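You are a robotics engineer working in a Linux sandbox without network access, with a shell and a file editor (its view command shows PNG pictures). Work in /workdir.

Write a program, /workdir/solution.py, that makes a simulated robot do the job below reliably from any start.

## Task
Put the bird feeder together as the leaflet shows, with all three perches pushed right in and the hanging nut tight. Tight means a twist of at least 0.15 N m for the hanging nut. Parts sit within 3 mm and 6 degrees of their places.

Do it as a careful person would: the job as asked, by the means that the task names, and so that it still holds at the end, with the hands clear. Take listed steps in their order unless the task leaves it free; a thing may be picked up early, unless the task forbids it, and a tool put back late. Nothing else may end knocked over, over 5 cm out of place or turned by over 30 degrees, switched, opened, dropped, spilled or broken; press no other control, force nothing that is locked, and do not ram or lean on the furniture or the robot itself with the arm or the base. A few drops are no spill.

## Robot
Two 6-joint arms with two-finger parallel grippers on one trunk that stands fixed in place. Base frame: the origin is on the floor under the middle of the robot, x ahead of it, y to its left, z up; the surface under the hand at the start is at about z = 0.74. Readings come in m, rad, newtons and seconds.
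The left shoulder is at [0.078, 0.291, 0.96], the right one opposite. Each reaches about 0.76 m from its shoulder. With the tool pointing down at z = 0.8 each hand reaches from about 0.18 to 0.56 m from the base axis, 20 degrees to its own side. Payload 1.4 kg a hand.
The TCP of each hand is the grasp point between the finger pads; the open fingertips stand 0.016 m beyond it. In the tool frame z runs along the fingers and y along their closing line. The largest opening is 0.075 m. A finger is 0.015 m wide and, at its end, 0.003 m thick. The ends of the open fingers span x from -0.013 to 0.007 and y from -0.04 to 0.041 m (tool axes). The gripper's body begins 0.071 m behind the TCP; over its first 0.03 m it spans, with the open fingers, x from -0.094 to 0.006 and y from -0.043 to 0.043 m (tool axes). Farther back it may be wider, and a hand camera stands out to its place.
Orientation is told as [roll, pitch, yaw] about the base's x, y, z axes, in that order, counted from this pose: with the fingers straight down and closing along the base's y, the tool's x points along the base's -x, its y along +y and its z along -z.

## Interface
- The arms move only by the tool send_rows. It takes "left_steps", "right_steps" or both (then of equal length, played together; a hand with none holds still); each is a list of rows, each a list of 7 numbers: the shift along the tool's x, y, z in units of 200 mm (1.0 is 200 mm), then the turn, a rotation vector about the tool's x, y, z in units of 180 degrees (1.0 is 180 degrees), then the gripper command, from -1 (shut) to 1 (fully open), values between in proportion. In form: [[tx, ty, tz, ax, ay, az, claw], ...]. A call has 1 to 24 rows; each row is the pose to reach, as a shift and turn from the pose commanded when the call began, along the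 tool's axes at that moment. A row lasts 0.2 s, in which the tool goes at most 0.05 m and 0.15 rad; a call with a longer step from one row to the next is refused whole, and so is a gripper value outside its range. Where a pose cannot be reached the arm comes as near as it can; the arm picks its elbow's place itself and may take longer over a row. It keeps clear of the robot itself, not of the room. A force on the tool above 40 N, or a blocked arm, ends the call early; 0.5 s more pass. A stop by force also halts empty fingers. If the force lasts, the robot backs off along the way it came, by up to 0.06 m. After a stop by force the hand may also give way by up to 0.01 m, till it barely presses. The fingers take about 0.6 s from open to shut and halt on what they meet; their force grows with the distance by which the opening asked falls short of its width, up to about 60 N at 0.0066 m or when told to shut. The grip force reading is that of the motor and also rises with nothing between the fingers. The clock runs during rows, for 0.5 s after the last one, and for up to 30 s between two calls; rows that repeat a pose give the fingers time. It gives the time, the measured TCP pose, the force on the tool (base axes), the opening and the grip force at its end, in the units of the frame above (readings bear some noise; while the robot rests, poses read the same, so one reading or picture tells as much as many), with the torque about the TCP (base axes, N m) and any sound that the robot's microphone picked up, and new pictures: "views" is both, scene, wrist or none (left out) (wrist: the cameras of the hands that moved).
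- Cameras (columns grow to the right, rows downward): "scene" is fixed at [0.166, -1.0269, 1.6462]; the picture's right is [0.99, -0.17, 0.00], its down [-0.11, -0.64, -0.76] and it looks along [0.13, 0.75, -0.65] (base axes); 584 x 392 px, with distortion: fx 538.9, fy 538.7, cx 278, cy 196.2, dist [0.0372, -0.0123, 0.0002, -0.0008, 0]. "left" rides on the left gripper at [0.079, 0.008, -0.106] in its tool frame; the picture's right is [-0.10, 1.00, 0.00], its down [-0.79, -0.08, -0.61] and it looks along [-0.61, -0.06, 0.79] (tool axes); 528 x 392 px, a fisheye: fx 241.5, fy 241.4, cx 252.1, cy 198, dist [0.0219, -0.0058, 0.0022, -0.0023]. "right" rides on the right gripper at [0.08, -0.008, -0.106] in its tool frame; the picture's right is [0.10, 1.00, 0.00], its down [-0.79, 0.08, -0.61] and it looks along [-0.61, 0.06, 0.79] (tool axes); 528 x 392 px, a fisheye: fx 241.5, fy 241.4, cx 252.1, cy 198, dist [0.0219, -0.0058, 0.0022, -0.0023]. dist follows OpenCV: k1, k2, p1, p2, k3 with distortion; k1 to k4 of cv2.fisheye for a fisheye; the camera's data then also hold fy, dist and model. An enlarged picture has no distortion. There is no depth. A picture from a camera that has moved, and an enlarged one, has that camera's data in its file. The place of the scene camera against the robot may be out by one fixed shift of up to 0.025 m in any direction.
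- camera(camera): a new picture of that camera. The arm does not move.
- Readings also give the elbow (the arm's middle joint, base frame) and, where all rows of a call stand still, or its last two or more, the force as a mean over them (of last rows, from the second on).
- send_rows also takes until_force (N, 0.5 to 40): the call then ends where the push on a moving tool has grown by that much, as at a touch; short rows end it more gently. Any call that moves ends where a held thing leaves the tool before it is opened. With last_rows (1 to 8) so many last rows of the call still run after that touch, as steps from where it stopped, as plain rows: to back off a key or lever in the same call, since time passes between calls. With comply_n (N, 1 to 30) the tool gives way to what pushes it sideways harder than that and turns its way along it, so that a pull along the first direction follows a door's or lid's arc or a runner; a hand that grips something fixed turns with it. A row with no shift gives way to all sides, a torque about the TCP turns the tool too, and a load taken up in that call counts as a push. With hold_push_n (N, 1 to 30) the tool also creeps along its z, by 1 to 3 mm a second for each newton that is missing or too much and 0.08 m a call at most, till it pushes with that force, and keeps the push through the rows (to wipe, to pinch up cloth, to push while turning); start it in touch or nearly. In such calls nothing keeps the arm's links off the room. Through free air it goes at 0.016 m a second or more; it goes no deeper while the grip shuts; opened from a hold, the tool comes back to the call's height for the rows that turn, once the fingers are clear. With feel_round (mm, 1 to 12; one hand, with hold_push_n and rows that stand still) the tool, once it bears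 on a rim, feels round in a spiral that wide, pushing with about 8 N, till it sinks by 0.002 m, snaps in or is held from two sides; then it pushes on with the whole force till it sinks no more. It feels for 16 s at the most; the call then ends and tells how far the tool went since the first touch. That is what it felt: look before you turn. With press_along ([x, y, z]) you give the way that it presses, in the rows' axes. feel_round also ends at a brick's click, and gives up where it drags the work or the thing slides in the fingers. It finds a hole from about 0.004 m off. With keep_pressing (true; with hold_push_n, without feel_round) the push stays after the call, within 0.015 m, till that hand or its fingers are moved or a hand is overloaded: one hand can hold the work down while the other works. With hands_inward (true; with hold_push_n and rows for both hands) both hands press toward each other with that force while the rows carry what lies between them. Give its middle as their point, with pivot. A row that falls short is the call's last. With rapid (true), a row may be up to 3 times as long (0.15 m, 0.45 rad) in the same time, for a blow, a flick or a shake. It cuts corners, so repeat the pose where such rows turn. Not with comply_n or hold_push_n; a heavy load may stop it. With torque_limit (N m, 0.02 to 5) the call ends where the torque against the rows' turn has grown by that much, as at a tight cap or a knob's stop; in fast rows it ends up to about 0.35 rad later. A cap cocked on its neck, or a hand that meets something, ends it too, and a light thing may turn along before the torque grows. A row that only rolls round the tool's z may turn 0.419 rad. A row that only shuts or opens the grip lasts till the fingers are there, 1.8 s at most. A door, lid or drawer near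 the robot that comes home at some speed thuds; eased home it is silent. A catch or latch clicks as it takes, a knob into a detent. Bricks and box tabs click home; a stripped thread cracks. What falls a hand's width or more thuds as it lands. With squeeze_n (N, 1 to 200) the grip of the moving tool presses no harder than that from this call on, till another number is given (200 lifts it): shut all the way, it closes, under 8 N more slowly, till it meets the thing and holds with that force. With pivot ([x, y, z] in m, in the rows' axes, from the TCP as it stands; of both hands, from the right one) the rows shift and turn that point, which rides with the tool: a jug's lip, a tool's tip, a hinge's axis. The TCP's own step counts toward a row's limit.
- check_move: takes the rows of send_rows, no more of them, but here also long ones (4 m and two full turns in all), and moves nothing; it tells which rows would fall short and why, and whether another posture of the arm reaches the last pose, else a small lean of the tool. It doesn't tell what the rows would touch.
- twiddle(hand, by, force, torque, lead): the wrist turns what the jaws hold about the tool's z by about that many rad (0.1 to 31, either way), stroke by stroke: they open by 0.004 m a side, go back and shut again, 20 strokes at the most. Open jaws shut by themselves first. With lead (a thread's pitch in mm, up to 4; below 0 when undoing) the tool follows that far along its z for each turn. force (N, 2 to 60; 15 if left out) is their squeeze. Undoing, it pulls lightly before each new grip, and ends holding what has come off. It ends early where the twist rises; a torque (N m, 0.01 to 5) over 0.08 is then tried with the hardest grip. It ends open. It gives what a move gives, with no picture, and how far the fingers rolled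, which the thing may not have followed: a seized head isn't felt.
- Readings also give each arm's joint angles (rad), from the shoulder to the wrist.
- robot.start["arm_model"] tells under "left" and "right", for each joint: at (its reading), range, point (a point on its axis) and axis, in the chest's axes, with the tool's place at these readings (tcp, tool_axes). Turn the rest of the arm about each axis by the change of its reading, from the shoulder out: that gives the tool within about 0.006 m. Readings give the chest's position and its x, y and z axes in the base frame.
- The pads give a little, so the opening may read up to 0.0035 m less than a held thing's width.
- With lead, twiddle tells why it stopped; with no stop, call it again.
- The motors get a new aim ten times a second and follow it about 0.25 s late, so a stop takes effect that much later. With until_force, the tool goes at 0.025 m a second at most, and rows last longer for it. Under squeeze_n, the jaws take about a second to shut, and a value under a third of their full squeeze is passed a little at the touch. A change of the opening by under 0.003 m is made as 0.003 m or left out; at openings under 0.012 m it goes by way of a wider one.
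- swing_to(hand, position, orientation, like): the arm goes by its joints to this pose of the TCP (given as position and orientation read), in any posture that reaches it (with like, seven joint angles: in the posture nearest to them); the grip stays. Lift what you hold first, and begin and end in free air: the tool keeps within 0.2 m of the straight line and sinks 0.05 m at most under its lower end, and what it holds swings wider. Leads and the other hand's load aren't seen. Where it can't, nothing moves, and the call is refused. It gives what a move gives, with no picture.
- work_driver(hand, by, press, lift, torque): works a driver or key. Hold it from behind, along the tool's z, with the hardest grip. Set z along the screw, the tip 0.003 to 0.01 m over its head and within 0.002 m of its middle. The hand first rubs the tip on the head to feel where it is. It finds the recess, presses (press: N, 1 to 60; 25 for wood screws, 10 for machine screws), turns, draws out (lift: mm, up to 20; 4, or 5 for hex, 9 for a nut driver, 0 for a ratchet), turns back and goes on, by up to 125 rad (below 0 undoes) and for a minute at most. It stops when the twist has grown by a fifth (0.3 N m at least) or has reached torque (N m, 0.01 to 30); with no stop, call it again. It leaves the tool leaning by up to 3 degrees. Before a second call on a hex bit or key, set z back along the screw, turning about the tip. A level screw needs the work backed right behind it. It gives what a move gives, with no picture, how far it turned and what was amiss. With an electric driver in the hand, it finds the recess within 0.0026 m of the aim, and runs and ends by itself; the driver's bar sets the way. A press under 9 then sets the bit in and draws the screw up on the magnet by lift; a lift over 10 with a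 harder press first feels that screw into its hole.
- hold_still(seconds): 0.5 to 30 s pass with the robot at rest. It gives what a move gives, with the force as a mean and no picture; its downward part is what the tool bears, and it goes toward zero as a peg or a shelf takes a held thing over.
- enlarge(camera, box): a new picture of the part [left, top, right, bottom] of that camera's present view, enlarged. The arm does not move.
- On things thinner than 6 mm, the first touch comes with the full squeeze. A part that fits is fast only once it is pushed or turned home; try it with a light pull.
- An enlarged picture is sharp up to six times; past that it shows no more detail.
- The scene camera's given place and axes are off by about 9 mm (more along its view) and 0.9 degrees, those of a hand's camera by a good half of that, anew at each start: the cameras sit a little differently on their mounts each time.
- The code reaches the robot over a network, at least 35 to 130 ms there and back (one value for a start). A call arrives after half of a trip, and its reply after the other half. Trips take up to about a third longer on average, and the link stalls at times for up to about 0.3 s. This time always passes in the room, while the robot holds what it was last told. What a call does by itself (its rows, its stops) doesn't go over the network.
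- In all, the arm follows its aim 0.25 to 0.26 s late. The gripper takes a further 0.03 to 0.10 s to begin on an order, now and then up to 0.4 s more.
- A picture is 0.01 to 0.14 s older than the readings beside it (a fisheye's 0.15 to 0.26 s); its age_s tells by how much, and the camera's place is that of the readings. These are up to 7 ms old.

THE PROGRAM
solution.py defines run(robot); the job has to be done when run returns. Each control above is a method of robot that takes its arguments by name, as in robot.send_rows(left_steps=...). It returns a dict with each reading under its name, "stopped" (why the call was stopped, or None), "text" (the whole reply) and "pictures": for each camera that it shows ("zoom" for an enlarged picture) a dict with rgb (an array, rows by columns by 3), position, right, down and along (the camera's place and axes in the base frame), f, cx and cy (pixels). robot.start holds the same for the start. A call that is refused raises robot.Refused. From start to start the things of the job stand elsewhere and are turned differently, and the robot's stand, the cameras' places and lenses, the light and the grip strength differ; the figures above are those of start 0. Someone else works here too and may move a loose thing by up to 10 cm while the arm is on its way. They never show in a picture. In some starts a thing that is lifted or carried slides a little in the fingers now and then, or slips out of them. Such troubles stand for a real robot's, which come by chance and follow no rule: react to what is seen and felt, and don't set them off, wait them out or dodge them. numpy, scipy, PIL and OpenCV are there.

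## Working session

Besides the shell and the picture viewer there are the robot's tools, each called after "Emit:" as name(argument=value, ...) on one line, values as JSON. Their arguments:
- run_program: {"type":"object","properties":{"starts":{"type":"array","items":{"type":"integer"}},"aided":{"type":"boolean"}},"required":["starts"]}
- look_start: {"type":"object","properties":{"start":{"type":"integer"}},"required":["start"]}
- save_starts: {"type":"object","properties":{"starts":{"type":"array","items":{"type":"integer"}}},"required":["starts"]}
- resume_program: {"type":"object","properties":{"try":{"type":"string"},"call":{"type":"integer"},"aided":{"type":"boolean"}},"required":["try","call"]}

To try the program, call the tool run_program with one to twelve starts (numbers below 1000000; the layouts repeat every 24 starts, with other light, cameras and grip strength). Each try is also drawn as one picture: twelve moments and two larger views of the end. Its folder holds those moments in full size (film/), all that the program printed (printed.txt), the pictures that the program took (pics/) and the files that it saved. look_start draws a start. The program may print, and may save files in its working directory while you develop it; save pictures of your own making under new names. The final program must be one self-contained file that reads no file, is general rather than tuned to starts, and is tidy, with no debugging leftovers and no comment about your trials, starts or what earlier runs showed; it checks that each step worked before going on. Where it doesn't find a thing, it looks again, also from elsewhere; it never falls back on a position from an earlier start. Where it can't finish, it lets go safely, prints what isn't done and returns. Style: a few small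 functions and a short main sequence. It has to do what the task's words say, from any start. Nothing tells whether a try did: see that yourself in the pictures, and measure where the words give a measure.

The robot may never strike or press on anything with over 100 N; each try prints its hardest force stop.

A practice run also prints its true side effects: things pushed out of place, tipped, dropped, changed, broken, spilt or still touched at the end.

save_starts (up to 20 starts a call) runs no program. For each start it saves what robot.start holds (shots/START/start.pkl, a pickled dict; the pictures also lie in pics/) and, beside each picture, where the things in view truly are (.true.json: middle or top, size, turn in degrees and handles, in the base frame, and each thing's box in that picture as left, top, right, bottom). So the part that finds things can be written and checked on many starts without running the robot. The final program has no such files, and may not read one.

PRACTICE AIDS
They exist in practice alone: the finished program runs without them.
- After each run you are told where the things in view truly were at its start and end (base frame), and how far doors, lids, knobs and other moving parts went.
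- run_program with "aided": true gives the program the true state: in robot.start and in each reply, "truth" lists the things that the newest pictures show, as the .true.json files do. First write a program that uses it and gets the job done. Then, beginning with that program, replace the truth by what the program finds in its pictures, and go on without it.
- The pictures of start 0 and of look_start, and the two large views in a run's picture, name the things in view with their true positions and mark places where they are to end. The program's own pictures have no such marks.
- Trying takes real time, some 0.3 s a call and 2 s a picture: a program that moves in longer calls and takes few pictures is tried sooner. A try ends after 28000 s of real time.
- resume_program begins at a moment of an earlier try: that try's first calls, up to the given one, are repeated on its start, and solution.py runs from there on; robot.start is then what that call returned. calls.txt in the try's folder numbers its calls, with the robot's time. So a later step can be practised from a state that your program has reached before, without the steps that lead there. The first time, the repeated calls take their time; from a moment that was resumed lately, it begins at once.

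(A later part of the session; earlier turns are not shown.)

Emit:
run_program(starts=[192,195,198,200,201,204,205,206,207,208,209,210], aided=true)

```text
start 192: the program ran to its end; ended at 709 s after 471 calls; force stops 0; side effects: none; picture: runs/097_start192/film.png
truly, at the start (base frame, m): feeder dish middle [0.334, 0.093, 0.84], turned 38.0 degrees; seed cone middle [0.229, -0.104, 0.762], turned -49.0 degrees; port collar middle [0.272, 0.285, 0.778], turned 141.0 degrees; perch middle [0.317, -0.204, 0.763], turned -89.0 degrees; perch middle [0.318, -0.264, 0.763], turned -89.0 degrees; perch middle [0.319, -0.324, 0.763], turned -89.0 degrees; seed tube middle [0.397, 0.308, 0.791], turned 46.0 degrees; feeder roof middle [0.456, -0.24, 0.765], turned -60.0 degrees; hanging nut middle [0.481, -0.41, 0.758], turned 156.0 degrees; bird feeder parts board middle [0.381, -0.033, 0.751], turned -89.0 degrees
truly, at the end (base frame, m): feeder dish middle [0.363, 0.095, 0.84], turned 103.0 degrees; seed cone middle [0.363, 0.095, 0.776], turned 69.0 degrees; port collar middle [0.361, 0.088, 0.792], turned -17.0 degrees; perch middle [0.429, 0.112, 0.785], turned 103.0 degrees; perch middle [0.317, 0.145, 0.785], turned -126.0 degrees; perch middle [0.344, 0.032, 0.785], turned -19.0 degrees; seed tube middle [0.363, 0.096, 0.855], turned -60.0 degrees; feeder roof middle [0.363, 0.096, 0.905], turned -56.0 degrees; hanging nut middle [0.343, -0.069, 0.758], turned 124.0 degrees; bird feeder parts board middle [0.381, -0.033, 0.751], turned -89.0 degrees; bird feeder leaflet middle [0.717, 0.027, 0.873], turned -84.0 degrees
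r/dev/full.py", line 184, in send3
    with open('sends.pkl','ab') as h: pickle.dump(dict(n=G.n,side=self.side,q0=q0,a0=a0,aims=np.array(aims),q1=self.joints.copy(),a1=self.aim.copy(),loaded=bool(loaded),burden=self.burden,friction=self.friction(self.joints),force=G.reply[self.side+'_force'],angles=G.reply.get(self.side+'_joint angles'),held=len(self.held),who=[f.name for f in traceback.extract_stack()[-8:-1]]),h)
                                                                                                                                                                                                                                      ~~~~~~~^^^^^^^^^^^^^^^^^^^^
KeyError: 'right_force'

start 195: the program ran to its end; ended at 906 s after 558 calls; force stops 0; side effects: none; picture: runs/097_start195/film.png
truly, at the start (base frame, m): feeder dish middle [0.39, -0.004, 0.84], turned 7.0 degrees; seed cone middle [0.362, 0.273, 0.762], turned -144.0 degrees; port collar middle [0.452, 0.471, 0.778], turned -168.0 degrees; perch middle [0.41, -0.11, 0.763], turned -91.0 degrees; perch middle [0.409, -0.17, 0.763], turned -91.0 degrees; perch middle [0.408, -0.23, 0.763], turned -91.0 degrees; seed tube middle [0.508, 0.332, 0.791], turned -131.0 degrees; feeder roof middle [0.574, -0.097, 0.765], turned 131.0 degrees; hanging nut middle [0.582, -0.3, 0.758], turned 124.0 degrees; coffee bean beaker middle [0.49, -0.7, 0.92], turned 90.0 degrees; bird feeder parts board middle [0.481, 0.059, 0.751], turned -91.0 degrees; sponge middle [0.635, -0.605, 0.896]
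truly, at the end (base frame, m): feeder dish middle [0.383, 0.161, 0.84], turned -137.0 degrees; seed cone middle [0.384, 0.161, 0.776], turned -51.0 degrees; port collar middle [0.381, 0.153, 0.792], turned -16.0 degrees; perch middle [0.449, 0.177, 0.785], turned 104.0 degrees; perch middle [0.337, 0.21, 0.785], turned -136.0 degrees; perch middle [0.365, 0.097, 0.785], turned -17.0 degrees; seed tube middle [0.383, 0.162, 0.855], turned 143.0 degrees; feeder roof middle [0.383, 0.162, 0.905], turned -136.0 degrees; hanging nut middle [0.421, -0.102, 0.758], turned 126.0 degrees; bird feeder parts board middle [0.481, 0.059, 0.751], turned -91.0 degrees
61 trouble: the dish was moved during the survey
r/dev/full.py", line 184, in send3
    with open('sends.pkl','ab') as h: pickle.dump(dict(n=G.n,side=self.side,q0=q0,a0=a0,aims=np.array(aims),q1=self.joints.copy(),a1=self.aim.copy(),loaded=bool(loaded),burden=self.burden,friction=self.friction(self.joints),force=G.reply[self.side+'_force'],angles=G.reply.get(self.side+'_joint angles'),held=len(self.held),who=[f.name for f in traceback.extract_stack()[-8:-1]]),h)
                                                                                                                                                                                                                                      ~~~~~~~^^^^^^^^^^^^^^^^^^^^
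KeyError: 'right_force'

start 198: the program ran to its end; ended at 787 s after 508 calls; force stops 0; side effects: bf nut on the floor; picture: runs/097_start198/film.png
truly, at the start (base frame, m): feeder dish middle [0.339, -0.093, 0.84], turned 172.0 degrees; seed cone middle [0.291, 0.03, 0.762], turned 116.0 degrees; port collar middle [0.44, 0.383, 0.778], turned -85.0 degrees; perch middle [0.373, -0.197, 0.763], turned -89.0 degrees; perch middle [0.374, -0.257, 0.763], turned -89.0 degrees; perch middle [0.375, -0.317, 0.763], turned -89.0 degrees; seed tube middle [0.502, 0.249, 0.791], turned 160.0 degrees; feeder roof middle [0.549, -0.188, 0.765], turned -8.0 degrees; hanging nut middle [0.454, -0.334, 0.758], turned 55.0 degrees; bird feeder parts board middle [0.439, -0.026, 0.751], turned -89.0 degrees
truly, at the end (base frame, m): feeder dish middle [0.387, -0.056, 0.84], turned 142.0 degrees; port collar middle [0.39, -0.063, 0.792], turned 22.0 degrees; perch middle [0.429, -0.003, 0.785], turned 146.0 degrees; perch middle [0.32, -0.045, 0.785], turned -98.0 degrees; perch middle [0.411, -0.118, 0.785], turned 20.0 degrees; seed tube middle [0.387, -0.055, 0.855], turned 151.0 degrees; feeder roof middle [0.387, -0.056, 0.905], turned -22.0 degrees; hanging nut middle [0.398, -0.013, 0.013], turned 31.0 degrees; bird feeder parts board middle [0.439, -0.026, 0.751], turned -89.0 degrees; bird feeder leaflet middle [0.768, -0.117, 0.873], turned -89.0 degrees
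r/dev/full.py", line 184, in send3
    with open('sends.pkl','ab') as h: pickle.dump(dict(n=G.n,side=self.side,q0=q0,a0=a0,aims=np.array(aims),q1=self.joints.copy(),a1=self.aim.copy(),loaded=bool(loaded),burden=self.burden,friction=self.friction(self.joints),force=G.reply[self.side+'_force'],angles=G.reply.get(self.side+'_joint angles'),held=len(self.held),who=[f.name for f in traceback.extract_stack()[-8:-1]]),h)
                                                                                                                                                                                                                                      ~~~~~~~^^^^^^^^^^^^^^^^^^^^
KeyError: 'right_force'

start 200: the program ran to its end; ended at 859 s after 539 calls; force stops 0; side effects: none; picture: runs/097_start200/film.png
truly, at the start (base frame, m): feeder dish middle [0.407, -0.002, 0.84], turned -90.0 degrees; seed cone middle [0.361, 0.169, 0.762], turned 133.0 degrees; port collar middle [0.288, 0.284, 0.778], turned 103.0 degrees; perch middle [0.319, -0.173, 0.763], turned -90.0 degrees; perch middle [0.32, -0.233, 0.763], turned -90.0 degrees; perch middle [0.32, -0.293, 0.763], turned -90.0 degrees; seed tube middle [0.474, 0.31, 0.791], turned 110.0 degrees; feeder roof middle [0.245, 0.015, 0.765], turned -120.0 degrees; hanging nut middle [0.525, -0.381, 0.758], turned 7.0 degrees; bird feeder parts board middle [0.387, -0.002, 0.751], turned -90.0 degrees; bird feeder leaflet middle [0.709, 0.048, 0.873], turned -95.0 degrees
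truly, at the end (base frame, m): feeder dish middle [0.404, 0.06, 0.84], turned -171.0 degrees; port collar middle [0.402, 0.069, 0.792], turned -170.0 degrees; perch middle [0.393, 0.127, 0.785], turned -175.0 degrees; perch middle [0.467, 0.037, 0.785], turned 77.0 degrees; perch middle [0.351, 0.015, 0.784], turned -51.0 degrees; seed tube middle [0.404, 0.06, 0.855], turned -65.0 degrees; feeder roof middle [0.404, 0.061, 0.905], turned -70.0 degrees; hanging nut middle [0.279, -0.017, 0.758], turned 94.0 degrees; bird feeder parts board middle [0.387, -0.002, 0.751], turned -90.0 degrees; bird feeder leaflet middle [0.709, 0.048, 0.873], turned -95.0 degrees
422 trouble: the roof slipped out
r/dev/full.py", line 184, in send3
    with open('sends.pkl','ab') as h: pickle.dump(dict(n=G.n,side=self.side,q0=q0,a0=a0,aims=np.array(aims),q1=self.joints.copy(),a1=self.aim.copy(),loaded=bool(loaded),burden=self.burden,friction=self.friction(self.joints),force=G.reply[self.side+'_force'],angles=G.reply.get(self.side+'_joint angles'),held=len(self.held),who=[f.name for f in traceback.extract_stack()[-8:-1]]),h)
                                                                                                                                                                                                                                      ~~~~~~~^^^^^^^^^^^^^^^^^^^^
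KeyError: 'right_force'

start 201: the program ran to its end; ended at 842 s after 533 calls; force stops 0; side effects: none; picture: runs/097_start201/film.png
truly, at the start (base frame, m): feeder dish middle [0.296, 0.043, 0.84], turned 131.0 degrees; seed cone middle [0.241, 0.199, 0.762], turned -175.0 degrees; port collar middle [0.27, 0.307, 0.778], turned 85.0 degrees; perch middle [0.308, -0.151, 0.763], turned -90.0 degrees; perch middle [0.309, -0.211, 0.763], turned -90.0 degrees; perch middle [0.309, -0.271, 0.763], turned -90.0 degrees; seed tube middle [0.372, 0.2, 0.791], turned -163.0 degrees; feeder roof middle [0.461, -0.164, 0.765], turned -109.0 degrees; hanging nut middle [0.42, -0.306, 0.758], turned -112.0 degrees; bird feeder parts board middle [0.376, 0.019, 0.751], turned -90.0 degrees; bird feeder leaflet middle [0.71, 0.114, 0.873], turned -103.0 degrees
truly, at the end (base frame, m): feeder dish middle [0.348, -0.024, 0.84], turned 152.0 degrees; seed cone middle [0.348, -0.025, 0.776], turned 101.0 degrees; port collar middle [0.339, -0.025, 0.792], turned -88.0 degrees; perch middle [0.384, -0.082, 0.785], turned 32.0 degrees; perch middle [0.28, -0.027, 0.785], turned -88.0 degrees; perch middle [0.38, 0.036, 0.784], turned 155.0 degrees; seed tube middle [0.348, -0.025, 0.855], turned 18.0 degrees; feeder roof middle [0.347, -0.025, 0.905], turned -109.0 degrees; hanging nut middle [0.395, -0.159, 0.758], turned 139.0 degrees; bird feeder parts board middle [0.376, 0.019, 0.751], turned -90.0 degrees; bird feeder leaflet middle [0.71, 0.114, 0.873], turned -103.0 degrees
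149 trouble: the collar slipped out
r/dev/full.py", line 184, in send3
    with open('sends.pkl','ab') as h: pickle.dump(dict(n=G.n,side=self.side,q0=q0,a0=a0,aims=np.array(aims),q1=self.joints.copy(),a1=self.aim.copy(),loaded=bool(loaded),burden=self.burden,friction=self.friction(self.joints),force=G.reply[self.side+'_force'],angles=G.reply.get(self.side+'_joint angles'),held=len(self.held),who=[f.name for f in traceback.extract_stack()[-8:-1]]),h)
                                                                                                                                                                                                                                      ~~~~~~~^^^^^^^^^^^^^^^^^^^^
KeyError: 'right_force'

start 204: the program ran to its end; ended at 1028 s after 637 calls; force stops 0; side effects: none; picture: runs/097_start204/film.png
truly, at the start (base frame, m): feeder dish middle [0.385, 0.001, 0.84], turned 12.0 degrees; seed cone middle [0.211, -0.152, 0.76], turned -88.0 degrees; port collar middle [0.47, 0.154, 0.778], turned 164.0 degrees; perch middle [0.321, -0.215, 0.763], turned -90.0 degrees; perch middle [0.321, -0.275, 0.763], turned -90.0 degrees; perch middle [0.321, -0.335, 0.763], turned -90.0 degrees; seed tube middle [0.225, 0.007, 0.791], turned 72.0 degrees; feeder roof middle [0.493, -0.262, 0.765], turned 153.0 degrees; hanging nut middle [0.529, -0.416, 0.758], turned 57.0 degrees; bird feeder parts board middle [0.39, -0.045, 0.751], turned -90.0 degrees
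truly, at the end (base frame, m): feeder dish middle [0.288, -0.031, 0.84], turned -154.0 degrees; port collar middle [0.283, -0.038, 0.792], turned -34.0 degrees; perch middle [0.355, -0.036, 0.785], turned 84.0 degrees; perch middle [0.249, -0.086, 0.785], turned -31.0 degrees; perch middle [0.259, 0.031, 0.784], turned -159.0 degrees; seed tube middle [0.287, -0.031, 0.855], turned 179.0 degrees; feeder roof middle [0.288, -0.03, 0.905], turned 167.0 degrees; hanging nut middle [0.286, -0.205, 0.761], turned 153.0 degrees; bird feeder parts board middle [0.39, -0.045, 0.751], turned -90.0 degrees; bird feeder leaflet middle [0.718, -0.055, 0.873], turned -101.0 degrees
511 trouble: the roof is not as it was
591 trouble: missed the nut
r/dev/full.py", line 184, in send3
    with open('sends.pkl','ab') as h: pickle.dump(dict(n=G.n,side=self.side,q0=q0,a0=a0,aims=np.array(aims),q1=self.joints.copy(),a1=self.aim.copy(),loaded=bool(loaded),burden=self.burden,friction=self.friction(self.joints),force=G.reply[self.side+'_force'],angles=G.reply.get(self.side+'_joint angles'),held=len(self.held),who=[f.name for f in traceback.extract_stack()[-8:-1]]),h)
                                                                                                                                                                                                                                      ~~~~~~~^^^^^^^^^^^^^^^^^^^^
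KeyError: 'right_force'

start 205: the program ran to its end; ended at 944 s after 589 calls; force stops 0; side effects: none; picture: runs/097_start205/film.png
truly, at the start (base frame, m): feeder dish middle [0.483, -0.054, 0.84], turned 81.0 degrees; seed cone middle [0.358, 0.017, 0.762], turned 94.0 degrees; port collar middle [0.509, 0.14, 0.778], turned 49.0 degrees; perch middle [0.422, -0.223, 0.763], turned -90.0 degrees; perch middle [0.422, -0.283, 0.763], turned -90.0 degrees; perch middle [0.422, -0.343, 0.763], turned -90.0 degrees; seed tube middle [0.519, 0.337, 0.791], turned 134.0 degrees; feeder roof middle [0.654, -0.381, 0.765], turned 87.0 degrees; hanging nut middle [0.509, -0.455, 0.758], turned 135.0 degrees; bird feeder parts board middle [0.489, -0.052, 0.751], turned -90.0 degrees
truly, at the end (base frame, m): feeder dish middle [0.373, 0.082, 0.84], turned -28.0 degrees; seed cone middle [0.373, 0.082, 0.776], turned -3.0 degrees; port collar middle [0.368, 0.089, 0.792], turned -148.0 degrees; perch middle [0.44, 0.083, 0.785], turned 92.0 degrees; perch middle [0.34, 0.021, 0.784], turned -30.0 degrees; perch middle [0.338, 0.139, 0.785], turned -150.0 degrees; seed tube middle [0.372, 0.082, 0.855], turned 35.0 degrees; feeder roof middle [0.373, 0.082, 0.905], turned 115.0 degrees; hanging nut middle [0.379, -0.063, 0.758], turned 142.0 degrees; bird feeder parts board middle [0.489, -0.052, 0.751], turned -90.0 degrees
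r/dev/full.py", line 184, in send3
    with open('sends.pkl','ab') as h: pickle.dump(dict(n=G.n,side=self.side,q0=q0,a0=a0,aims=np.array(aims),q1=self.joints.copy(),a1=self.aim.copy(),loaded=bool(loaded),burden=self.burden,friction=self.friction(self.joints),force=G.reply[self.side+'_force'],angles=G.reply.get(self.side+'_joint angles'),held=len(self.held),who=[f.name for f in traceback.extract_stack()[-8:-1]]),h)
                                                                                                                                                                                                                                      ~~~~~~~^^^^^^^^^^^^^^^^^^^^
KeyError: 'right_force'

start 206: the program ran to its end; ended at 856 s after 579 calls; force stops 0; side effects: none; picture: runs/097_start206/film.png
truly, at the start (base frame, m): feeder dish middle [0.511, 0.084, 0.84], turned 113.0 degrees; seed cone middle [0.372, 0.009, 0.762], turned -28.0 degrees; port collar middle [0.484, 0.428, 0.778], turned -168.0 degrees; perch middle [0.421, -0.115, 0.763], turned -90.0 degrees; perch middle [0.421, -0.175, 0.763], turned -90.0 degrees; perch middle [0.421, -0.235, 0.763], turned -90.0 degrees; seed tube middle [0.301, 0.114, 0.788], turned -61.0 degrees; feeder roof middle [0.524, -0.358, 0.765], turned -94.0 degrees; hanging nut middle [0.526, -0.254, 0.758], turned 15.0 degrees; bird feeder parts board middle [0.49, 0.055, 0.751], turned -90.0 degrees; coffee bean beaker middle [0.49, -0.7, 0.92], turned 90.0 degrees; sponge middle [0.635, -0.605, 0.896]
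truly, at the end (base frame, m): feeder dish middle [0.42, 0.087, 0.84], turned 89.0 degrees; seed cone middle [0.42, 0.087, 0.776], turned -69.0 degrees; port collar middle [0.416, 0.095, 0.792], turned -151.0 degrees; perch middle [0.488, 0.085, 0.785], turned 85.0 degrees; perch middle [0.385, 0.03, 0.785], turned -33.0 degrees; perch middle [0.388, 0.146, 0.785], turned -152.0 degrees; seed tube middle [0.42, 0.087, 0.855], turned -102.0 degrees; feeder roof middle [0.42, 0.088, 0.905], turned -54.0 degrees; hanging nut middle [0.299, -0.105, 0.749], turned -18.0 degrees; bird feeder parts board middle [0.49, 0.055, 0.751], turned -90.0 degrees; bird feeder leaflet middle [0.813, -0.038, 0.873], turned -85.0 degrees
r/dev/full.py", line 184, in send3
    with open('sends.pkl','ab') as h: pickle.dump(dict(n=G.n,side=self.side,q0=q0,a0=a0,aims=np.array(aims),q1=self.joints.copy(),a1=self.aim.copy(),loaded=bool(loaded),burden=self.burden,friction=self.friction(self.joints),force=G.reply[self.side+'_force'],angles=G.reply.get(self.side+'_joint angles'),held=len(self.held),who=[f.name for f in traceback.extract_stack()[-8:-1]]),h)
                                                                                                                                                                                                                                      ~~~~~~~^^^^^^^^^^^^^^^^^^^^
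KeyError: 'right_force'

start 207: the program ran to its end; ended at 864 s after 528 calls; force stops 0; side effects: none; picture: runs/097_start207/film.png
truly, at the start (base frame, m): feeder dish middle [0.308, 0.05, 0.84], turned -149.0 degrees; seed cone middle [0.349, 0.195, 0.762], turned 143.0 degrees; port collar middle [0.255, 0.396, 0.778], turned -104.0 degrees; perch middle [0.261, -0.15, 0.763], turned -90.0 degrees; perch middle [0.261, -0.21, 0.763], turned -90.0 degrees; perch middle [0.262, -0.27, 0.763], turned -90.0 degrees; seed tube middle [0.377, 0.405, 0.791], turned 144.0 degrees; feeder roof middle [0.38, -0.227, 0.765], turned -166.0 degrees; hanging nut middle [0.42, -0.37, 0.758], turned 162.0 degrees; sponge middle [0.485, -0.655, 0.896]; coffee bean beaker middle [0.34, -0.75, 0.92], turned 90.0 degrees; bird feeder parts board middle [0.328, 0.02, 0.751], turned -90.0 degrees; bird feeder leaflet middle [0.653, -0.009, 0.873], turned -79.0 degrees
truly, at the end (base frame, m): feeder dish middle [0.308, 0.05, 0.84], turned -149.0 degrees; seed cone middle [0.308, 0.05, 0.776], turned 165.0 degrees; port collar middle [0.316, 0.05, 0.792], turned 90.0 degrees; perch middle [0.376, 0.051, 0.785], turned 95.0 degrees; perch middle [0.273, 0.108, 0.785], turned -150.0 degrees; perch middle [0.274, -0.008, 0.785], turned 146.0 degrees; seed tube middle [0.308, 0.05, 0.855], turned 23.0 degrees; feeder roof middle [0.309, 0.05, 0.905], turned -55.0 degrees; hanging nut middle [0.333, 0.01, 0.787], turned 105.0 degrees; bird feeder parts board middle [0.328, 0.02, 0.751], turned -90.0 degrees; bird feeder leaflet middle [0.653, -0.009, 0.873], turned -79.0 degrees
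328 trouble: lost the perch
r/dev/full.py", line 184, in send3
    with open('sends.pkl','ab') as h: pickle.dump(dict(n=G.n,side=self.side,q0=q0,a0=a0,aims=np.array(aims),q1=self.joints.copy(),a1=self.aim.copy(),loaded=bool(loaded),burden=self.burden,friction=self.friction(self.joints),force=G.reply[self.side+'_force'],angles=G.reply.get(self.side+'_joint angles'),held=len(self.held),who=[f.name for f in traceback.extract_stack()[-8:-1]]),h)
                                                                                                                                                                                                                                      ~~~~~~~^^^^^^^^^^^^^^^^^^^^
KeyError: 'right_force'

start 208: the program ran to its end; ended at 784 s after 486 calls; force stops 0; side effects: none; picture: runs/097_start208/film.png
truly, at the start (base frame, m): feeder dish middle [0.252, 0.068, 0.84], turned -42.0 degrees; seed cone middle [0.244, 0.321, 0.762], turned 158.0 degrees; port collar middle [0.449, 0.221, 0.778], turned 99.0 degrees; perch middle [0.263, -0.094, 0.763], turned -90.0 degrees; perch middle [0.263, -0.154, 0.763], turned -90.0 degrees; perch middle [0.262, -0.214, 0.763], turned -90.0 degrees; seed tube middle [0.381, 0.42, 0.791], turned -155.0 degrees; feeder roof middle [0.447, -0.11, 0.765], turned 99.0 degrees; hanging nut middle [0.294, -0.253, 0.758], turned -88.0 degrees; bird feeder parts board middle [0.333, 0.076, 0.751], turned -90.0 degrees; bird feeder leaflet middle [0.645, 0.135, 0.873], turned -96.0 degrees
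truly, at the end (base frame, m): feeder dish middle [0.318, -0.007, 0.84], turned -176.0 degrees; seed cone middle [0.317, -0.007, 0.776], turned 148.0 degrees; port collar middle [0.311, -0.012, 0.792], turned -56.0 degrees; perch middle [0.379, -0.037, 0.785], turned 60.0 degrees; perch middle [0.263, -0.046, 0.785], turned -51.0 degrees; perch middle [0.313, 0.06, 0.785], turned -174.0 degrees; seed tube middle [0.319, -0.008, 0.855], turned 59.0 degrees; feeder roof middle [0.318, -0.008, 0.905], turned -163.0 degrees; hanging nut middle [0.246, -0.084, 0.761], turned -161.0 degrees; bird feeder parts board middle [0.333, 0.076, 0.751], turned -90.0 degrees; bird feeder leaflet middle [0.645, 0.135, 0.873], turned -96.0 degrees
r/dev/full.py", line 184, in send3
    with open('sends.pkl','ab') as h: pickle.dump(dict(n=G.n,side=self.side,q0=q0,a0=a0,aims=np.array(aims),q1=self.joints.copy(),a1=self.aim.copy(),loaded=bool(loaded),burden=self.burden,friction=self.friction(self.joints),force=G.reply[self.side+'_force'],angles=G.reply.get(self.side+'_joint angles'),held=len(self.held),who=[f.name for f in traceback.extract_stack()[-8:-1]]),h)
                                                                                                                                                                                                                                      ~~~~~~~^^^^^^^^^^^^^^^^^^^^
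KeyError: 'right_force'

start 209: the program ran to its end; ended at 728 s after 471 calls; force stops 0; side effects: none; picture: runs/097_start209/film.png
truly, at the start (base frame, m): feeder dish middle [0.35, -0.005, 0.84], turned -22.0 degrees; seed cone middle [0.235, 0.237, 0.762], turned -46.0 degrees; port collar middle [0.376, 0.194, 0.778], turned 0.0 degrees; perch middle [0.271, -0.165, 0.763], turned -90.0 degrees; perch middle [0.271, -0.225, 0.763], turned -90.0 degrees; perch middle [0.271, -0.285, 0.763], turned -90.0 degrees; seed tube middle [0.312, 0.357, 0.791], turned 167.0 degrees; feeder roof middle [0.443, -0.196, 0.765], turned -131.0 degrees; hanging nut middle [0.373, -0.318, 0.758], turned 144.0 degrees; bird feeder parts board middle [0.34, 0.005, 0.751], turned -90.0 degrees; bird feeder leaflet middle [0.653, 0.018, 0.873], turned -87.0 degrees
truly, at the end (base frame, m): feeder dish middle [0.373, -0.022, 0.84], turned -148.0 degrees; seed cone middle [0.373, -0.021, 0.776], turned 94.0 degrees; port collar middle [0.369, -0.014, 0.792], turned -148.0 degrees; perch middle [0.338, 0.036, 0.785], turned -152.0 degrees; perch middle [0.441, -0.019, 0.785], turned 91.0 degrees; perch middle [0.341, -0.081, 0.784], turned -32.0 degrees; seed tube middle [0.373, -0.022, 0.855], turned 47.0 degrees; feeder roof middle [0.373, -0.022, 0.905], turned -70.0 degrees; hanging nut middle [0.289, -0.095, 0.758], turned -133.0 degrees; bird feeder parts board middle [0.34, 0.005, 0.751], turned -90.0 degrees; bird feeder leaflet middle [0.653, 0.018, 0.873], turned -87.0 degrees
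r/dev/full.py", line 184, in send3
    with open('sends.pkl','ab') as h: pickle.dump(dict(n=G.n,side=self.side,q0=q0,a0=a0,aims=np.array(aims),q1=self.joints.copy(),a1=self.aim.copy(),loaded=bool(loaded),burden=self.burden,friction=self.friction(self.joints),force=G.reply[self.side+'_force'],angles=G.reply.get(self.side+'_joint angles'),held=len(self.held),who=[f.name for f in traceback.extract_stack()[-8:-1]]),h)
                                                                                                                                                                                                                                      ~~~~~~~^^^^^^^^^^^^^^^^^^^^
KeyError: 'right_force'

start 210: the program ran to its end; ended at 836 s after 520 calls; force stops 0; side effects: none; picture: runs/097_start210/film.png
truly, at the start (base frame, m): feeder dish middle [0.457, 0.011, 0.84], turned -89.0 degrees; seed cone middle [0.574, 0.124, 0.762], turned 51.0 degrees; port collar middle [0.551, 0.276, 0.778], turned -162.0 degrees; perch middle [0.371, -0.161, 0.763], turned -89.0 degrees; perch middle [0.372, -0.221, 0.763], turned -89.0 degrees; perch middle [0.373, -0.281, 0.763], turned -89.0 degrees; seed tube middle [0.44, 0.35, 0.791], turned 40.0 degrees; feeder roof middle [0.286, -0.011, 0.765], turned -144.0 degrees; hanging nut middle [0.448, -0.384, 0.758], turned 67.0 degrees; bird feeder parts board middle [0.437, 0.011, 0.751], turned -89.0 degrees
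truly, at the end (base frame, m): feeder dish middle [0.381, 0.094, 0.84], turned 149.0 degrees; seed cone middle [0.381, 0.094, 0.776], turned 131.0 degrees; port collar middle [0.372, 0.095, 0.792], turned -90.0 degrees; perch middle [0.414, 0.153, 0.785], turned 151.0 degrees; perch middle [0.313, 0.095, 0.785], turned -90.0 degrees; perch middle [0.414, 0.036, 0.785], turned 29.0 degrees; seed tube middle [0.381, 0.094, 0.855], turned -60.0 degrees; feeder roof middle [0.381, 0.094, 0.905], turned -124.0 degrees; hanging nut middle [0.411, 0.001, 0.758], turned 81.0 degrees; bird feeder parts board middle [0.437, 0.011, 0.751], turned -89.0 degrees
436 trouble: the nut slipped out
456 trouble: the nut slipped out
493 trouble: the nut slipped out
r/dev/full.py", line 184, in send3
    with open('sends.pkl','ab') as h: pickle.dump(dict(n=G.n,side=self.side,q0=q0,a0=a0,aims=np.array(aims),q1=self.joints.copy(),a1=self.aim.copy(),loaded=bool(loaded),burden=self.burden,friction=self.friction(self.joints),force=G.reply[self.side+'_force'],angles=G.reply.get(self.side+'_joint angles'),held=len(self.held),who=[f.name for f in traceback.extract_stack()[-8:-1]]),h)
                                                                                                                                                                                                                                      ~~~~~~~^^^^^^^^^^^^^^^^^^^^
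KeyError: 'right_force'
```

```bash
cd /workdir && cp keep/v2.py solution.py
```

```text
(no output)
```

```bash
cd /workdir && sed -i "s/force=G.reply\[self.side+'_force'\],angles/force=G.reply.get(self.side+'_force'),angles/" dev/full.py && grep -n -B14 -A12 "missed the nut" runs/097_start204/log.txt | cut -c1-170; grep -n -B8 -A8 "roof is not as" runs/097_start204/log.txt | cut -c1-170; grep -n -B10 -A25 "lost the perch" runs/097_start207/log.txt | cut -c1-170
```

```text
482- 563  889.7 > grasp right nut
483- 566  902.1 see R nut ok agree 0.82 chi 5.3 size 120 [-0.5 -1.8 -1.1 -0.4  0.5 -0.3] 0.2s
484- 568  904.1 see R nut ok agree 0.79 chi 1.8 size 120 [ 0.1 -0.4 -0.7 -0.3  0.1 -0.2] 0.2s
485- 570  909.0    grip r 0.0251 [0.0, 0.3, 1.4]
486- 572  910.6 see R nut ok agree 0.64 chi 2.9 size 119 [ 1.9 -1.2  1.8 -0.3  0.   1.3] 0.2s
487- 572  910.6 > set_down right nut [[-0.04, -0.94, -0.34], [0.31, -0.32, 0.77]]
488- 575  916.8 see R nut ok agree 0.67 chi 0.3 size 120 [-0.  -0.1 -0.   0.1  1.5  0.8] 0.3s
489- 577  920.4 > let_go 
490- 581  926.7 see R nut ok agree 0.90 chi 6.5 size 108 [-3.2 -1.6 -1.2 -0.6 -6.9  5.8] 0.2s
491- 582  931.7 > plan nut right 0.26 60s
492- 582  931.7 > grasp right nut
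493- 585  937.5 see R nut ok agree 0.94 chi 2.4 size 120 [-1.6 -0.6  0.1  0.4  0.2 -0.2] 0.3s
494- 587  939.5 see R nut ok agree 0.94 chi 1.5 size 119 vs 0.94 [ 0.3  2.   0.2  0.2 -0.2  0.2] 0.5s
495- 591  945.8    grip r 0.0472 [-0.1, 0.3, -0.1]
496: 591  945.8 !! trouble: missed the nut
497- 591  945.8    at [('attempt', 2173), ('do_step', 2164), ('stack', 2008), ('pick', 1602), ('grasp', 1589)]
498- 595  953.5 see R dish ok agree 0.77 chi 6.5 size 123 [-3.2 -3.  -1.2 -0.3  0.2  0.2] 0.3s
499- 596  953.5 see R nut ok agree 0.95 chi 3.8 size 87 [ 2.1 -0.3  0.6  0.1 -0.3  0.2] 0.3s
500- 596  953.5 > sweep []
501- 596  953.5 > grasp right nut
502- 599  967.9 see R nut ok agree 0.90 chi 3.1 size 119 [ 0.6  0.1 -0.7  0.4 -0.2  0.3] 0.3s
503- 601  970.2 see R nut ok agree 0.93 chi 2.5 size 120 [-0.3 -0.5 -0.4  0.3  0.   0.1] 0.3s
504- 602  972.3    force r [-2.9, 3.3, 15.5] [-0.03, 0.45, -0.07]
505- 604  976.3    grip r 0.0248 [-0.7, 1.0, 1.5]
506- 607  978.9 see R nut ok agree 0.91 chi 9.9 size 119 [ 0.8 -1.1 -6.1  0.9 -1.9 -0.7] 0.2s
507- 607  978.9 > set_down right nut [[0.2, -0.92, -0.34], [0.46, -0.12, 0.77]]
508- 609  983.1 see R nut ok agree 0.91 chi 0.2 size 120 [-0.1  0.1 -0.4  0.1 -0.8 -0.3] 0.3s
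427- 497  808.5 see L dish ok agree 0.80 chi 1.7 size 200 [-1.   1.  -2.1  0.5  0.5 -2. ] 0.3s
428- 500  812.7 > let_go 
429- 505  819.2 see L collar ok agree 0.66 chi 7.9 size 182 [ 1.1 -2.3  2.9 -0.5  0.2  2.1] 0.5s
430- 506  819.2 see L dish ok agree 0.77 chi 8.1 size 200 [-1.1  0.1  1.1 -0.2  0.1 -0. ] 0.3s
431- 507  823.6 > plan roof right 0.75 143s
432- 507  823.6 > grasp right roof
433- 510  828.6 see R roof NO agree 0.03 chi 10.2 size 200 [ 3.7  0.1  1.6  0.  -0.6 -0. ] 0.1s
434- 511  828.6 see R roof NO agree 0.12 chi 25.1 size 120 [-28.3  57.5  -3.4   0.9   1.2   0.3] 0.2s
435: 511  828.6 !! trouble: the roof is not as it was
436- 511  828.6    at [('attempt', 2173), ('do_step', 2164), ('stack', 2008), ('pick', 1602), ('grasp', 1585)]
437- 513  832.2 see R dish ok agree 0.77 chi 7.2 size 123 [-3.  -4.3 -0.9 -0.3  0.1  0.1] 0.2s
438- 514  832.2 see R roof NO agree 0.04 chi 0.2 size 186 [ 0.3 -0.2  0.2 -0.  -0.  -0. ] 0.1s
439- 515  832.2 see R roof NO agree 0.09 chi 6.2 size 152 [16.8 25.7  7.2  0.7 -1.3  0.4] 0.2s
440- 516  832.2 see L roof NO agree 0.13 chi 0.7 size 73 [-0.3  1.1 -1.4  0.1  0.1  0. ] 0.1s
441- 517  832.2 see L roof NO agree 0.95 chi 26.1 size 73 [-31.6  59.8  -5.4   0.4   0.4  -0.5] 0.1s
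442- 518  832.2 see R nut ok agree 0.95 chi 0.2 size 74 [ 0.4  0.3  0.2  0.  -0.   0. ] 0.1s
443- 518  832.2 > sweep ['roof']
257- 316  507.2 see R nut ok agree 0.97 chi 0.8 size 81 [ 0.2 -0.1 -0.7 -0.1 -0.2 -0.1] 0.3s
258- 316  507.2 > sweep []
259- 316  507.2 > make_room perch
260- 316  507.2 > grasp right perch
261- 319  542.4 see R perch NO agree 0.96 chi 41.3 size 198 [0.2 5.7 0.6 0.5 0.4 0.7] 0.1s
262- 320  542.4 see R perch ok agree 0.93 chi 0.3 size 114 vs 0.53 [0.3 5.8 0.4 0.1 0.2 0.7] 0.6s
263- 322  544.6 see R perch ok agree 0.96 chi 1.2 size 200 [-0.3  0.5  0.3 -0.3  0.6  0.2] 0.3s
264- 325  549.3    grip r 0.0105 [1.7, 0.0, -0.1]
265- 327  550.8 see R perch NO agree 0.71 chi 2.2 size 187 [-2.4 -0.4  2.4  0.  -0.8 -0.3] 0.1s
266- 328  550.8 see R perch NO agree 0.72 chi 0.7 size 167 [-2.7 -0.4  2.9  0.  -0.2 -0.2] 0.1s
267: 328  550.8 !! trouble: lost the perch
268- 328  550.8    at [('attempt', 2173), ('do_step', 2164), ('fit_perch', 1922), ('prepare', 1806), ('arrange', 1746), ('pick', 1606)]
269- 329  550.8 see L dish ok agree 0.82 chi 0.6 size 197 [-0.1 -0.1  0.3 -0.1 -0.   0.1] 0.4s
270- 329  550.8 > sweep []
271- 329  550.8 > set_down right perch [[-1.0, -0.03, -0.03], [0.3, -0.26, 0.76]]
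272- 332  555.6 see R perch ok agree 0.86 chi 0.2 size 174 [-0.5  0.1 -0.2 -0.1  1.1  0.5] 0.1s
273- 334  559.0 > let_go 
274- 338  563.9 see R perch ok agree 0.95 chi 1.1 size 145 [-1.5 -5.6 -1.3 -0.  -0.5 -1.1] 0.1s
275- 340  566.9 see L dish ok agree 0.88 chi 0.6 size 194 [-0.2 -0.   0.1 -0.   0.   0. ] 0.6s
276- 341  566.9 see R roof ok agree 0.84 chi 2.0 size 187 [-1.   1.3 -1.5  0.   0.2  0.1] 0.5s
277- 342  566.9 see L tube ok agree 0.88 chi 2.4 size 80 [ 0.5 -0.2  0.1  0.  -0.  -0.1] 0.4s
278- 343  566.9 see R perch ok agree 0.96 chi 3.1 size 114 [ 0.1 -2.1  0.5  0.1  0.3  0.7] 0.4s
279- 344  566.9 see R nut ok agree 0.96 chi 0.5 size 81 [ 0.6  0.1 -0.8 -0.1 -0.1 -0. ] 0.2s
280- 344  566.9 > sweep []
281- 344  566.9 > make_room perch
282- 344  566.9 > grasp right perch
283- 347  601.7 see R perch NO agree 0.97 chi 43.6 size 199 [ 0.5  5.4  1.   0.8 -0.3  0.4] 0.4s
284- 348  601.7 see R perch ok agree 0.98 chi 0.4 size 115 vs 0.39 [ 0.8  5.4  0.8  0.2 -0.3  0.4] 1.1s
285- 350  604.1 see R perch ok agree 0.96 chi 0.3 size 199 [ 0.4  0.1  0.2  0.  -0.1  0. ] 0.2s
286- 352  607.7    grip r 0.0106 [1.1, 1.2, 2.0]
287- 354  609.3 see R perch ok agree 0.91 chi 0.5 size 181 [ 1.  -0.3  1.5  0.  -1.  -0.3] 0.1s
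288- 354  609.3 > set_down right perch [[-0.26, -0.97, 0.0], [0.26, -0.31, 0.76]]
289- 357  615.9 see R perch ok agree 0.92 chi 0.0 size 180 [ 0.  -0.1  0.1  0.1 -0.1 -0. ] 0.1s
290- 360  619.8 > let_go 
291- 364  627.5 see R perch ok agree 0.98 chi 4.7 size 160 [ 1.6 -7.  -7.3 -0.8  0.2 -0.5] 0.1s
292- 365  630.5 > plan perch right 0.24 144s
```

```bash
cd /workdir && n=$(grep -n "MARK s7" runs/097_start210/log.txt | cut -d: -f1); sed -n "$n,\$p" runs/097_start210/log.txt | cut -c1-190 | head -120
```

```text
 423  636.6 MARK s7 call 423
 425  641.9 see L dish ok agree 0.85 chi 5.6 size 200 [-2.1  2.6 -1.5  0.3  0.2 -0.1] 0.9s
 426  641.9 see R nut ok agree 0.97 chi 4.2 size 80 [ 0.3  0.6 -0.1 -0.2  0.1 -0. ] 0.3s
 426  641.9 > sweep []
 426  641.9 > grasp right nut
 429  654.5 see R nut ok agree 0.92 chi 6.2 size 120 [-0.1 -1.7 -1.2 -0.6  0.4 -0.1] 0.4s
 431  656.7 see R nut ok agree 0.91 chi 3.6 size 120 [ 0.2 -0.5 -1.2 -0.4  0.3 -0. ] 0.6s
 433  661.6    grip r 0.0252 [-1.2, -0.2, 2.2]
 435  663.3 see R nut ok agree 0.93 chi 1.4 size 120 [ 1.6 -0.7  1.  -1.3  0.2  0.9] 0.2s
 435  663.3 > set_down right nut [[0.51, -0.79, -0.34], [0.27, -0.28, 0.77]]
 436  666.2   reply send_rows stopped in row 10 (right hand): the held thing left the tool; the commanded pose is now the measured one ['stopped in row 10 (right hand): the held thing left t
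 436  666.2 !! trouble: the nut slipped out
 436  666.2    at [('attempt', 2173), ('do_step', 2164), ('stack', 2004), ('prepare', 1806), ('arrange', 1747), ('set_down', 1696), ('travel', 1036), ('try_travel', 1046), ('follow', 876), (
 438  669.3 see L dish ok agree 0.88 chi 5.7 size 200 [-0.4 -0.6  0.1 -0.1  0.  -0.1] 0.6s
 438  669.3 > sweep ['nut']
 440  672.6 > try_place right nut [ 0.3  -0.37]
 441  672.6 see R nut ok agree 0.95 chi 3.5 size 88 vs 0.37 [  0.8 -14.2   0.5  -2.9   7.5   3.6] 9.3s
 441  672.6 > examine nut
 442  679.6 > try_place right nut [ 0.3  -0.38]
 443  679.6 see R nut ok agree 0.95 chi 1.3 size 94 vs 0.46 [ 1.3 -2.1 -0.4 -3.   7.   2.9] 4.5s
 445  686.4 see R nut ok agree 0.88 chi 4.8 size 116 [-1.9 -2.  -0.8 -0.2  0.6  0.5] 0.3s
 446  686.4 > grasp right nut
 449  699.7 see R nut ok agree 0.91 chi 4.8 size 120 [-1.1  2.1  1.   0.1  0.2  0.3] 0.5s
 451  701.8 see R nut ok agree 0.93 chi 6.0 size 120 [-0.3 -0.8  0.7 -0.2 -0.   0.1] 0.2s
 453  706.5    grip r 0.0252 [0.6, 0.3, 2.3]
 455  708.2 see R nut ok agree 0.89 chi 0.3 size 120 [ 0.1 -0.2  0.6 -0.6 -0.5  0.3] 0.2s
 455  708.2 > set_down right nut [[0.15, -0.93, -0.34], [0.28, -0.26, 0.77]]
 456  710.2   reply send_rows stopped in row 2 (right hand): the held thing left the tool; the commanded pose is now the measured one ['stopped in row 2 (right hand): the held thing left the
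 456  710.2 !! trouble: the nut slipped out
 456  710.2    at [('attempt', 2173), ('do_step', 2164), ('stack', 2004), ('prepare', 1806), ('arrange', 1747), ('set_down', 1696), ('travel', 1036), ('try_travel', 1046), ('follow', 876), (
 458  713.9 see L dish ok agree 0.86 chi 4.2 size 200 [-0.2 -0.5 -0.  -0.1 -0.  -0. ] 0.2s
 458  713.9 > sweep ['nut']
 460  717.2 > try_place right nut [ 0.3  -0.37]
 461  717.2 see R nut ok agree 0.94 chi 1.8 size 100 vs 0.34 [  6.  -11.8  -0.1   0.8  -1.7  -0.1] 3.4s
 461  717.2 > examine nut
 462  722.3 > try_place right nut [ 0.31 -0.38]
 463  722.3 see R nut ok agree 0.94 chi 0.1 size 96 vs 0.30 [ 0.1 -0.2 -0.3  0.7 -1.5 -0.2] 7.2s
 465  728.9 see R nut ok agree 0.92 chi 4.8 size 116 [-0.8 -3.  -0.2 -0.4  0.1  0. ] 0.5s
 466  728.9 > grasp right nut
 469  742.1 see R nut ok agree 0.91 chi 2.6 size 120 [ 0.5  1.4  0.6  0.1 -0.2  0.1] 0.5s
 471  744.2 see R nut ok agree 0.91 chi 1.1 size 120 [ 0.1  0.5  0.1 -0.  -0.1  0. ] 0.3s
 473  749.1    grip r 0.0252 [0.1, -0.4, 1.5]
 475  750.8 see R nut ok agree 0.86 chi 3.5 size 120 [ 0.5 -1.2  0.9  1.4 -4.2 -0.8] 0.8s
 475  750.8 > set_down right nut [[0.59, -0.73, -0.34], [0.27, -0.14, 0.77]]
 478  756.8 see R nut ok agree 0.90 chi 0.1 size 120 [ 0.  -0.2 -0.3  0.5 -0.4 -0.3] 0.7s
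 480  759.9 > let_go 
 484  765.9 see R nut ok agree 0.92 chi 5.9 size 106 [-0.  -2.2  0.2  4.7 -5.5 -0.5] 1.3s
 485  769.8 > plan nut right 0.38 66s
 485  769.8 > grasp right nut
 488  774.7 see R nut ok agree 0.94 chi 3.0 size 120 [-2.4  0.9 -0.4  0.2  0.2  0. ] 0.9s
 490  776.9 see R nut ok agree 0.93 chi 0.9 size 120 [-0.1  0.3 -0.3  0.2 -0.1 -0.1] 0.7s
 492  781.6    grip r 0.0252 [0.1, -0.8, 0.5]
 493  783.3   reply send_rows stopped in row 6 (right hand): the held thing left the tool; the commanded pose is now the measured one ['stopped in row 6 (right hand): the held thing left the
 493  783.3 !! trouble: the nut slipped out
 493  783.3    at [('attempt', 2173), ('do_step', 2164), ('stack', 2008), ('pick', 1604), ('settle', 916), ('follow', 876), ('<genexpr>', 876), ('send', 835)]
 495  786.8 see L dish ok agree 0.89 chi 1.8 size 200 [-0.1 -0.3 -0.1 -0.  -0.  -0. ] 0.7s
 495  786.8 > sweep ['nut']
 497  790.6 > try_place right nut [ 0.28 -0.15]
 498  790.6 see R nut ok agree 0.93 chi 2.1 size 107 vs 0.53 [-0.1 -8.3 -0.8  5.5 -6.  -2. ] 3.2s
 498  790.6 > examine nut
 499  795.7 > try_place right nut [ 0.28 -0.16]
 500  795.7 see R nut ok agree 0.93 chi 1.3 size 108 vs 0.36 [ 0.7 -1.5 -0.5  5.2 -5.7 -2.1] 5.1s
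 502  803.8 see R nut ok agree 0.90 chi 1.0 size 116 [-0.4  0.8  0.4 -0.1  0.5  0. ] 0.3s
 503  803.8 > plan nut right 0.42 0s
 503  803.8 > grasp right nut
 507  814.7 see R nut ok agree 0.93 chi 1.2 size 120 [-0.4 -0.5  0.5 -0.1 -0.1 -0.3] 0.5s
 509  816.8 see R nut ok agree 0.94 chi 5.5 size 120 [-0.5  0.9  0.4  0.1 -0.2  0. ] 0.2s
 512  822.6    grip r 0.0252 [-1.2, -1.1, 0.0]
 514  824.6 see R nut ok agree 0.94 chi 5.3 size 120 [-0.6  0.8 -1.3  3.  -5.  -1.7] 0.2s
 517  832.2 !! injected drop nut from dish [-27. -80. 233.]
 518  833.5   reply send_rows None ['heard: thud']
 520  835.6    TRUE hanging nut [0.411, 0.001, 0.758] 110 believed False [0.321, 0.045, 0.758] tilt 110
 520  835.6 Traceback (most recent call last):
  File "/workdir/dev/full.py", line 181, in send3
    try: return _send3(self,aims,loaded,**k)
                ~~~~~~^^^^^^^^^^^^^^^^^^^^^^
  File "/workdir/dev/full.py", line 99, in send2
    try: return _send2(self,[self.aim]*4,True)
                ~~~~~~^^^^^^^^^^^^^^^^^^^^^^^^
  File "/workdir/dev/full.py", line 38, in send
    r=_send(self,aims,loaded,**k); f=G.reply[self.side+'_force']
  File "/workdir/dev/feeder.py", line 835, in send
    raise Slip("the %s slipped out" % part.kind.name)
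feeder.Slip: the nut slipped out

During handling of the above exception, another exception occurred:

Traceback (most recent call last):
  File "/workdir/dev/harness.py", line 91, in guarded
    try: f(*a)
         ~^^^^
  File "/workdir/dev/full.py", line 63, in job
    if not F.attempt(F.do_step,b,step,part): say('not done: '+part.kind.name); break
           ~~~~~~~~~^^^^^^^^^^^^^^^^^^^^^^^
  File "/workdir/dev/full.py", line 58, in att
    r=_att(action,b,*a); truth(b); return r
  File "/workdir/dev/feeder.py", line 2173, in attempt
    action(bench, *details)
    ~~~~~~^^^^^^^^^^^^^^^^^
  File "/workdir/dev/feeder.py", line 2164, in do_step
    step(bench, part)
    ~~~~^^^^^^^^^^^^^
  File "/workdir/dev/feeder.py", line 2012, in stack
    watch_near(arm, bench.rod.pose[:3, 3] - 0.06 * Z, track.tool(OVER))
    ~~~~~~~~~~^^^^^^^^^^^^^^^^^^^^^^^^^^^^^^^^^^^^^^^^^^^^^^^^^^^^^^^^^
  File "/workdir/dev/feeder.py", line 1351, in watch_near
    return watch(arm, point, lambda joints, ways, distances: -norm(joints - near) - 2 * distances)
  File "/workdir/dev/feeder.py", line 1337, in watch
    if len(free) and arm.try_travel(poses[free[0]]):
                     ~~~~~~~~~~~~~~^^^^^^^^^^^^^^^^
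  File "/workdir/dev/feeder.py", line 1046, in try_travel
    self.follow(leg, 0.7 if self.held else 1)
    ~~~~~~~~~~~^^^^^^^^^^^^^^^^^^^^^^^^^^^^^^
  File "/workdir/dev/feeder.py", line 876, in follow
    return any(self.send(aims[first:first + 22], push is not None or first + 22 < len(aims), **options)
  File "/workdir/dev/feeder.py", line 876, in <genexpr>
    return any(self.send(aims[first:first + 22], push is not None or first + 22 < len(aims), **options)
               ~~~~~~~~~^^^^^^^^^^^^^^^^^^^^^^^^^^^^^^^^^^^^^^^^^^^^^^^^^^^^^^^^^^^^^^^^^^^^^^^^^^^^^^^
  File "/workdir/dev/full.py", line 184, in send3
```

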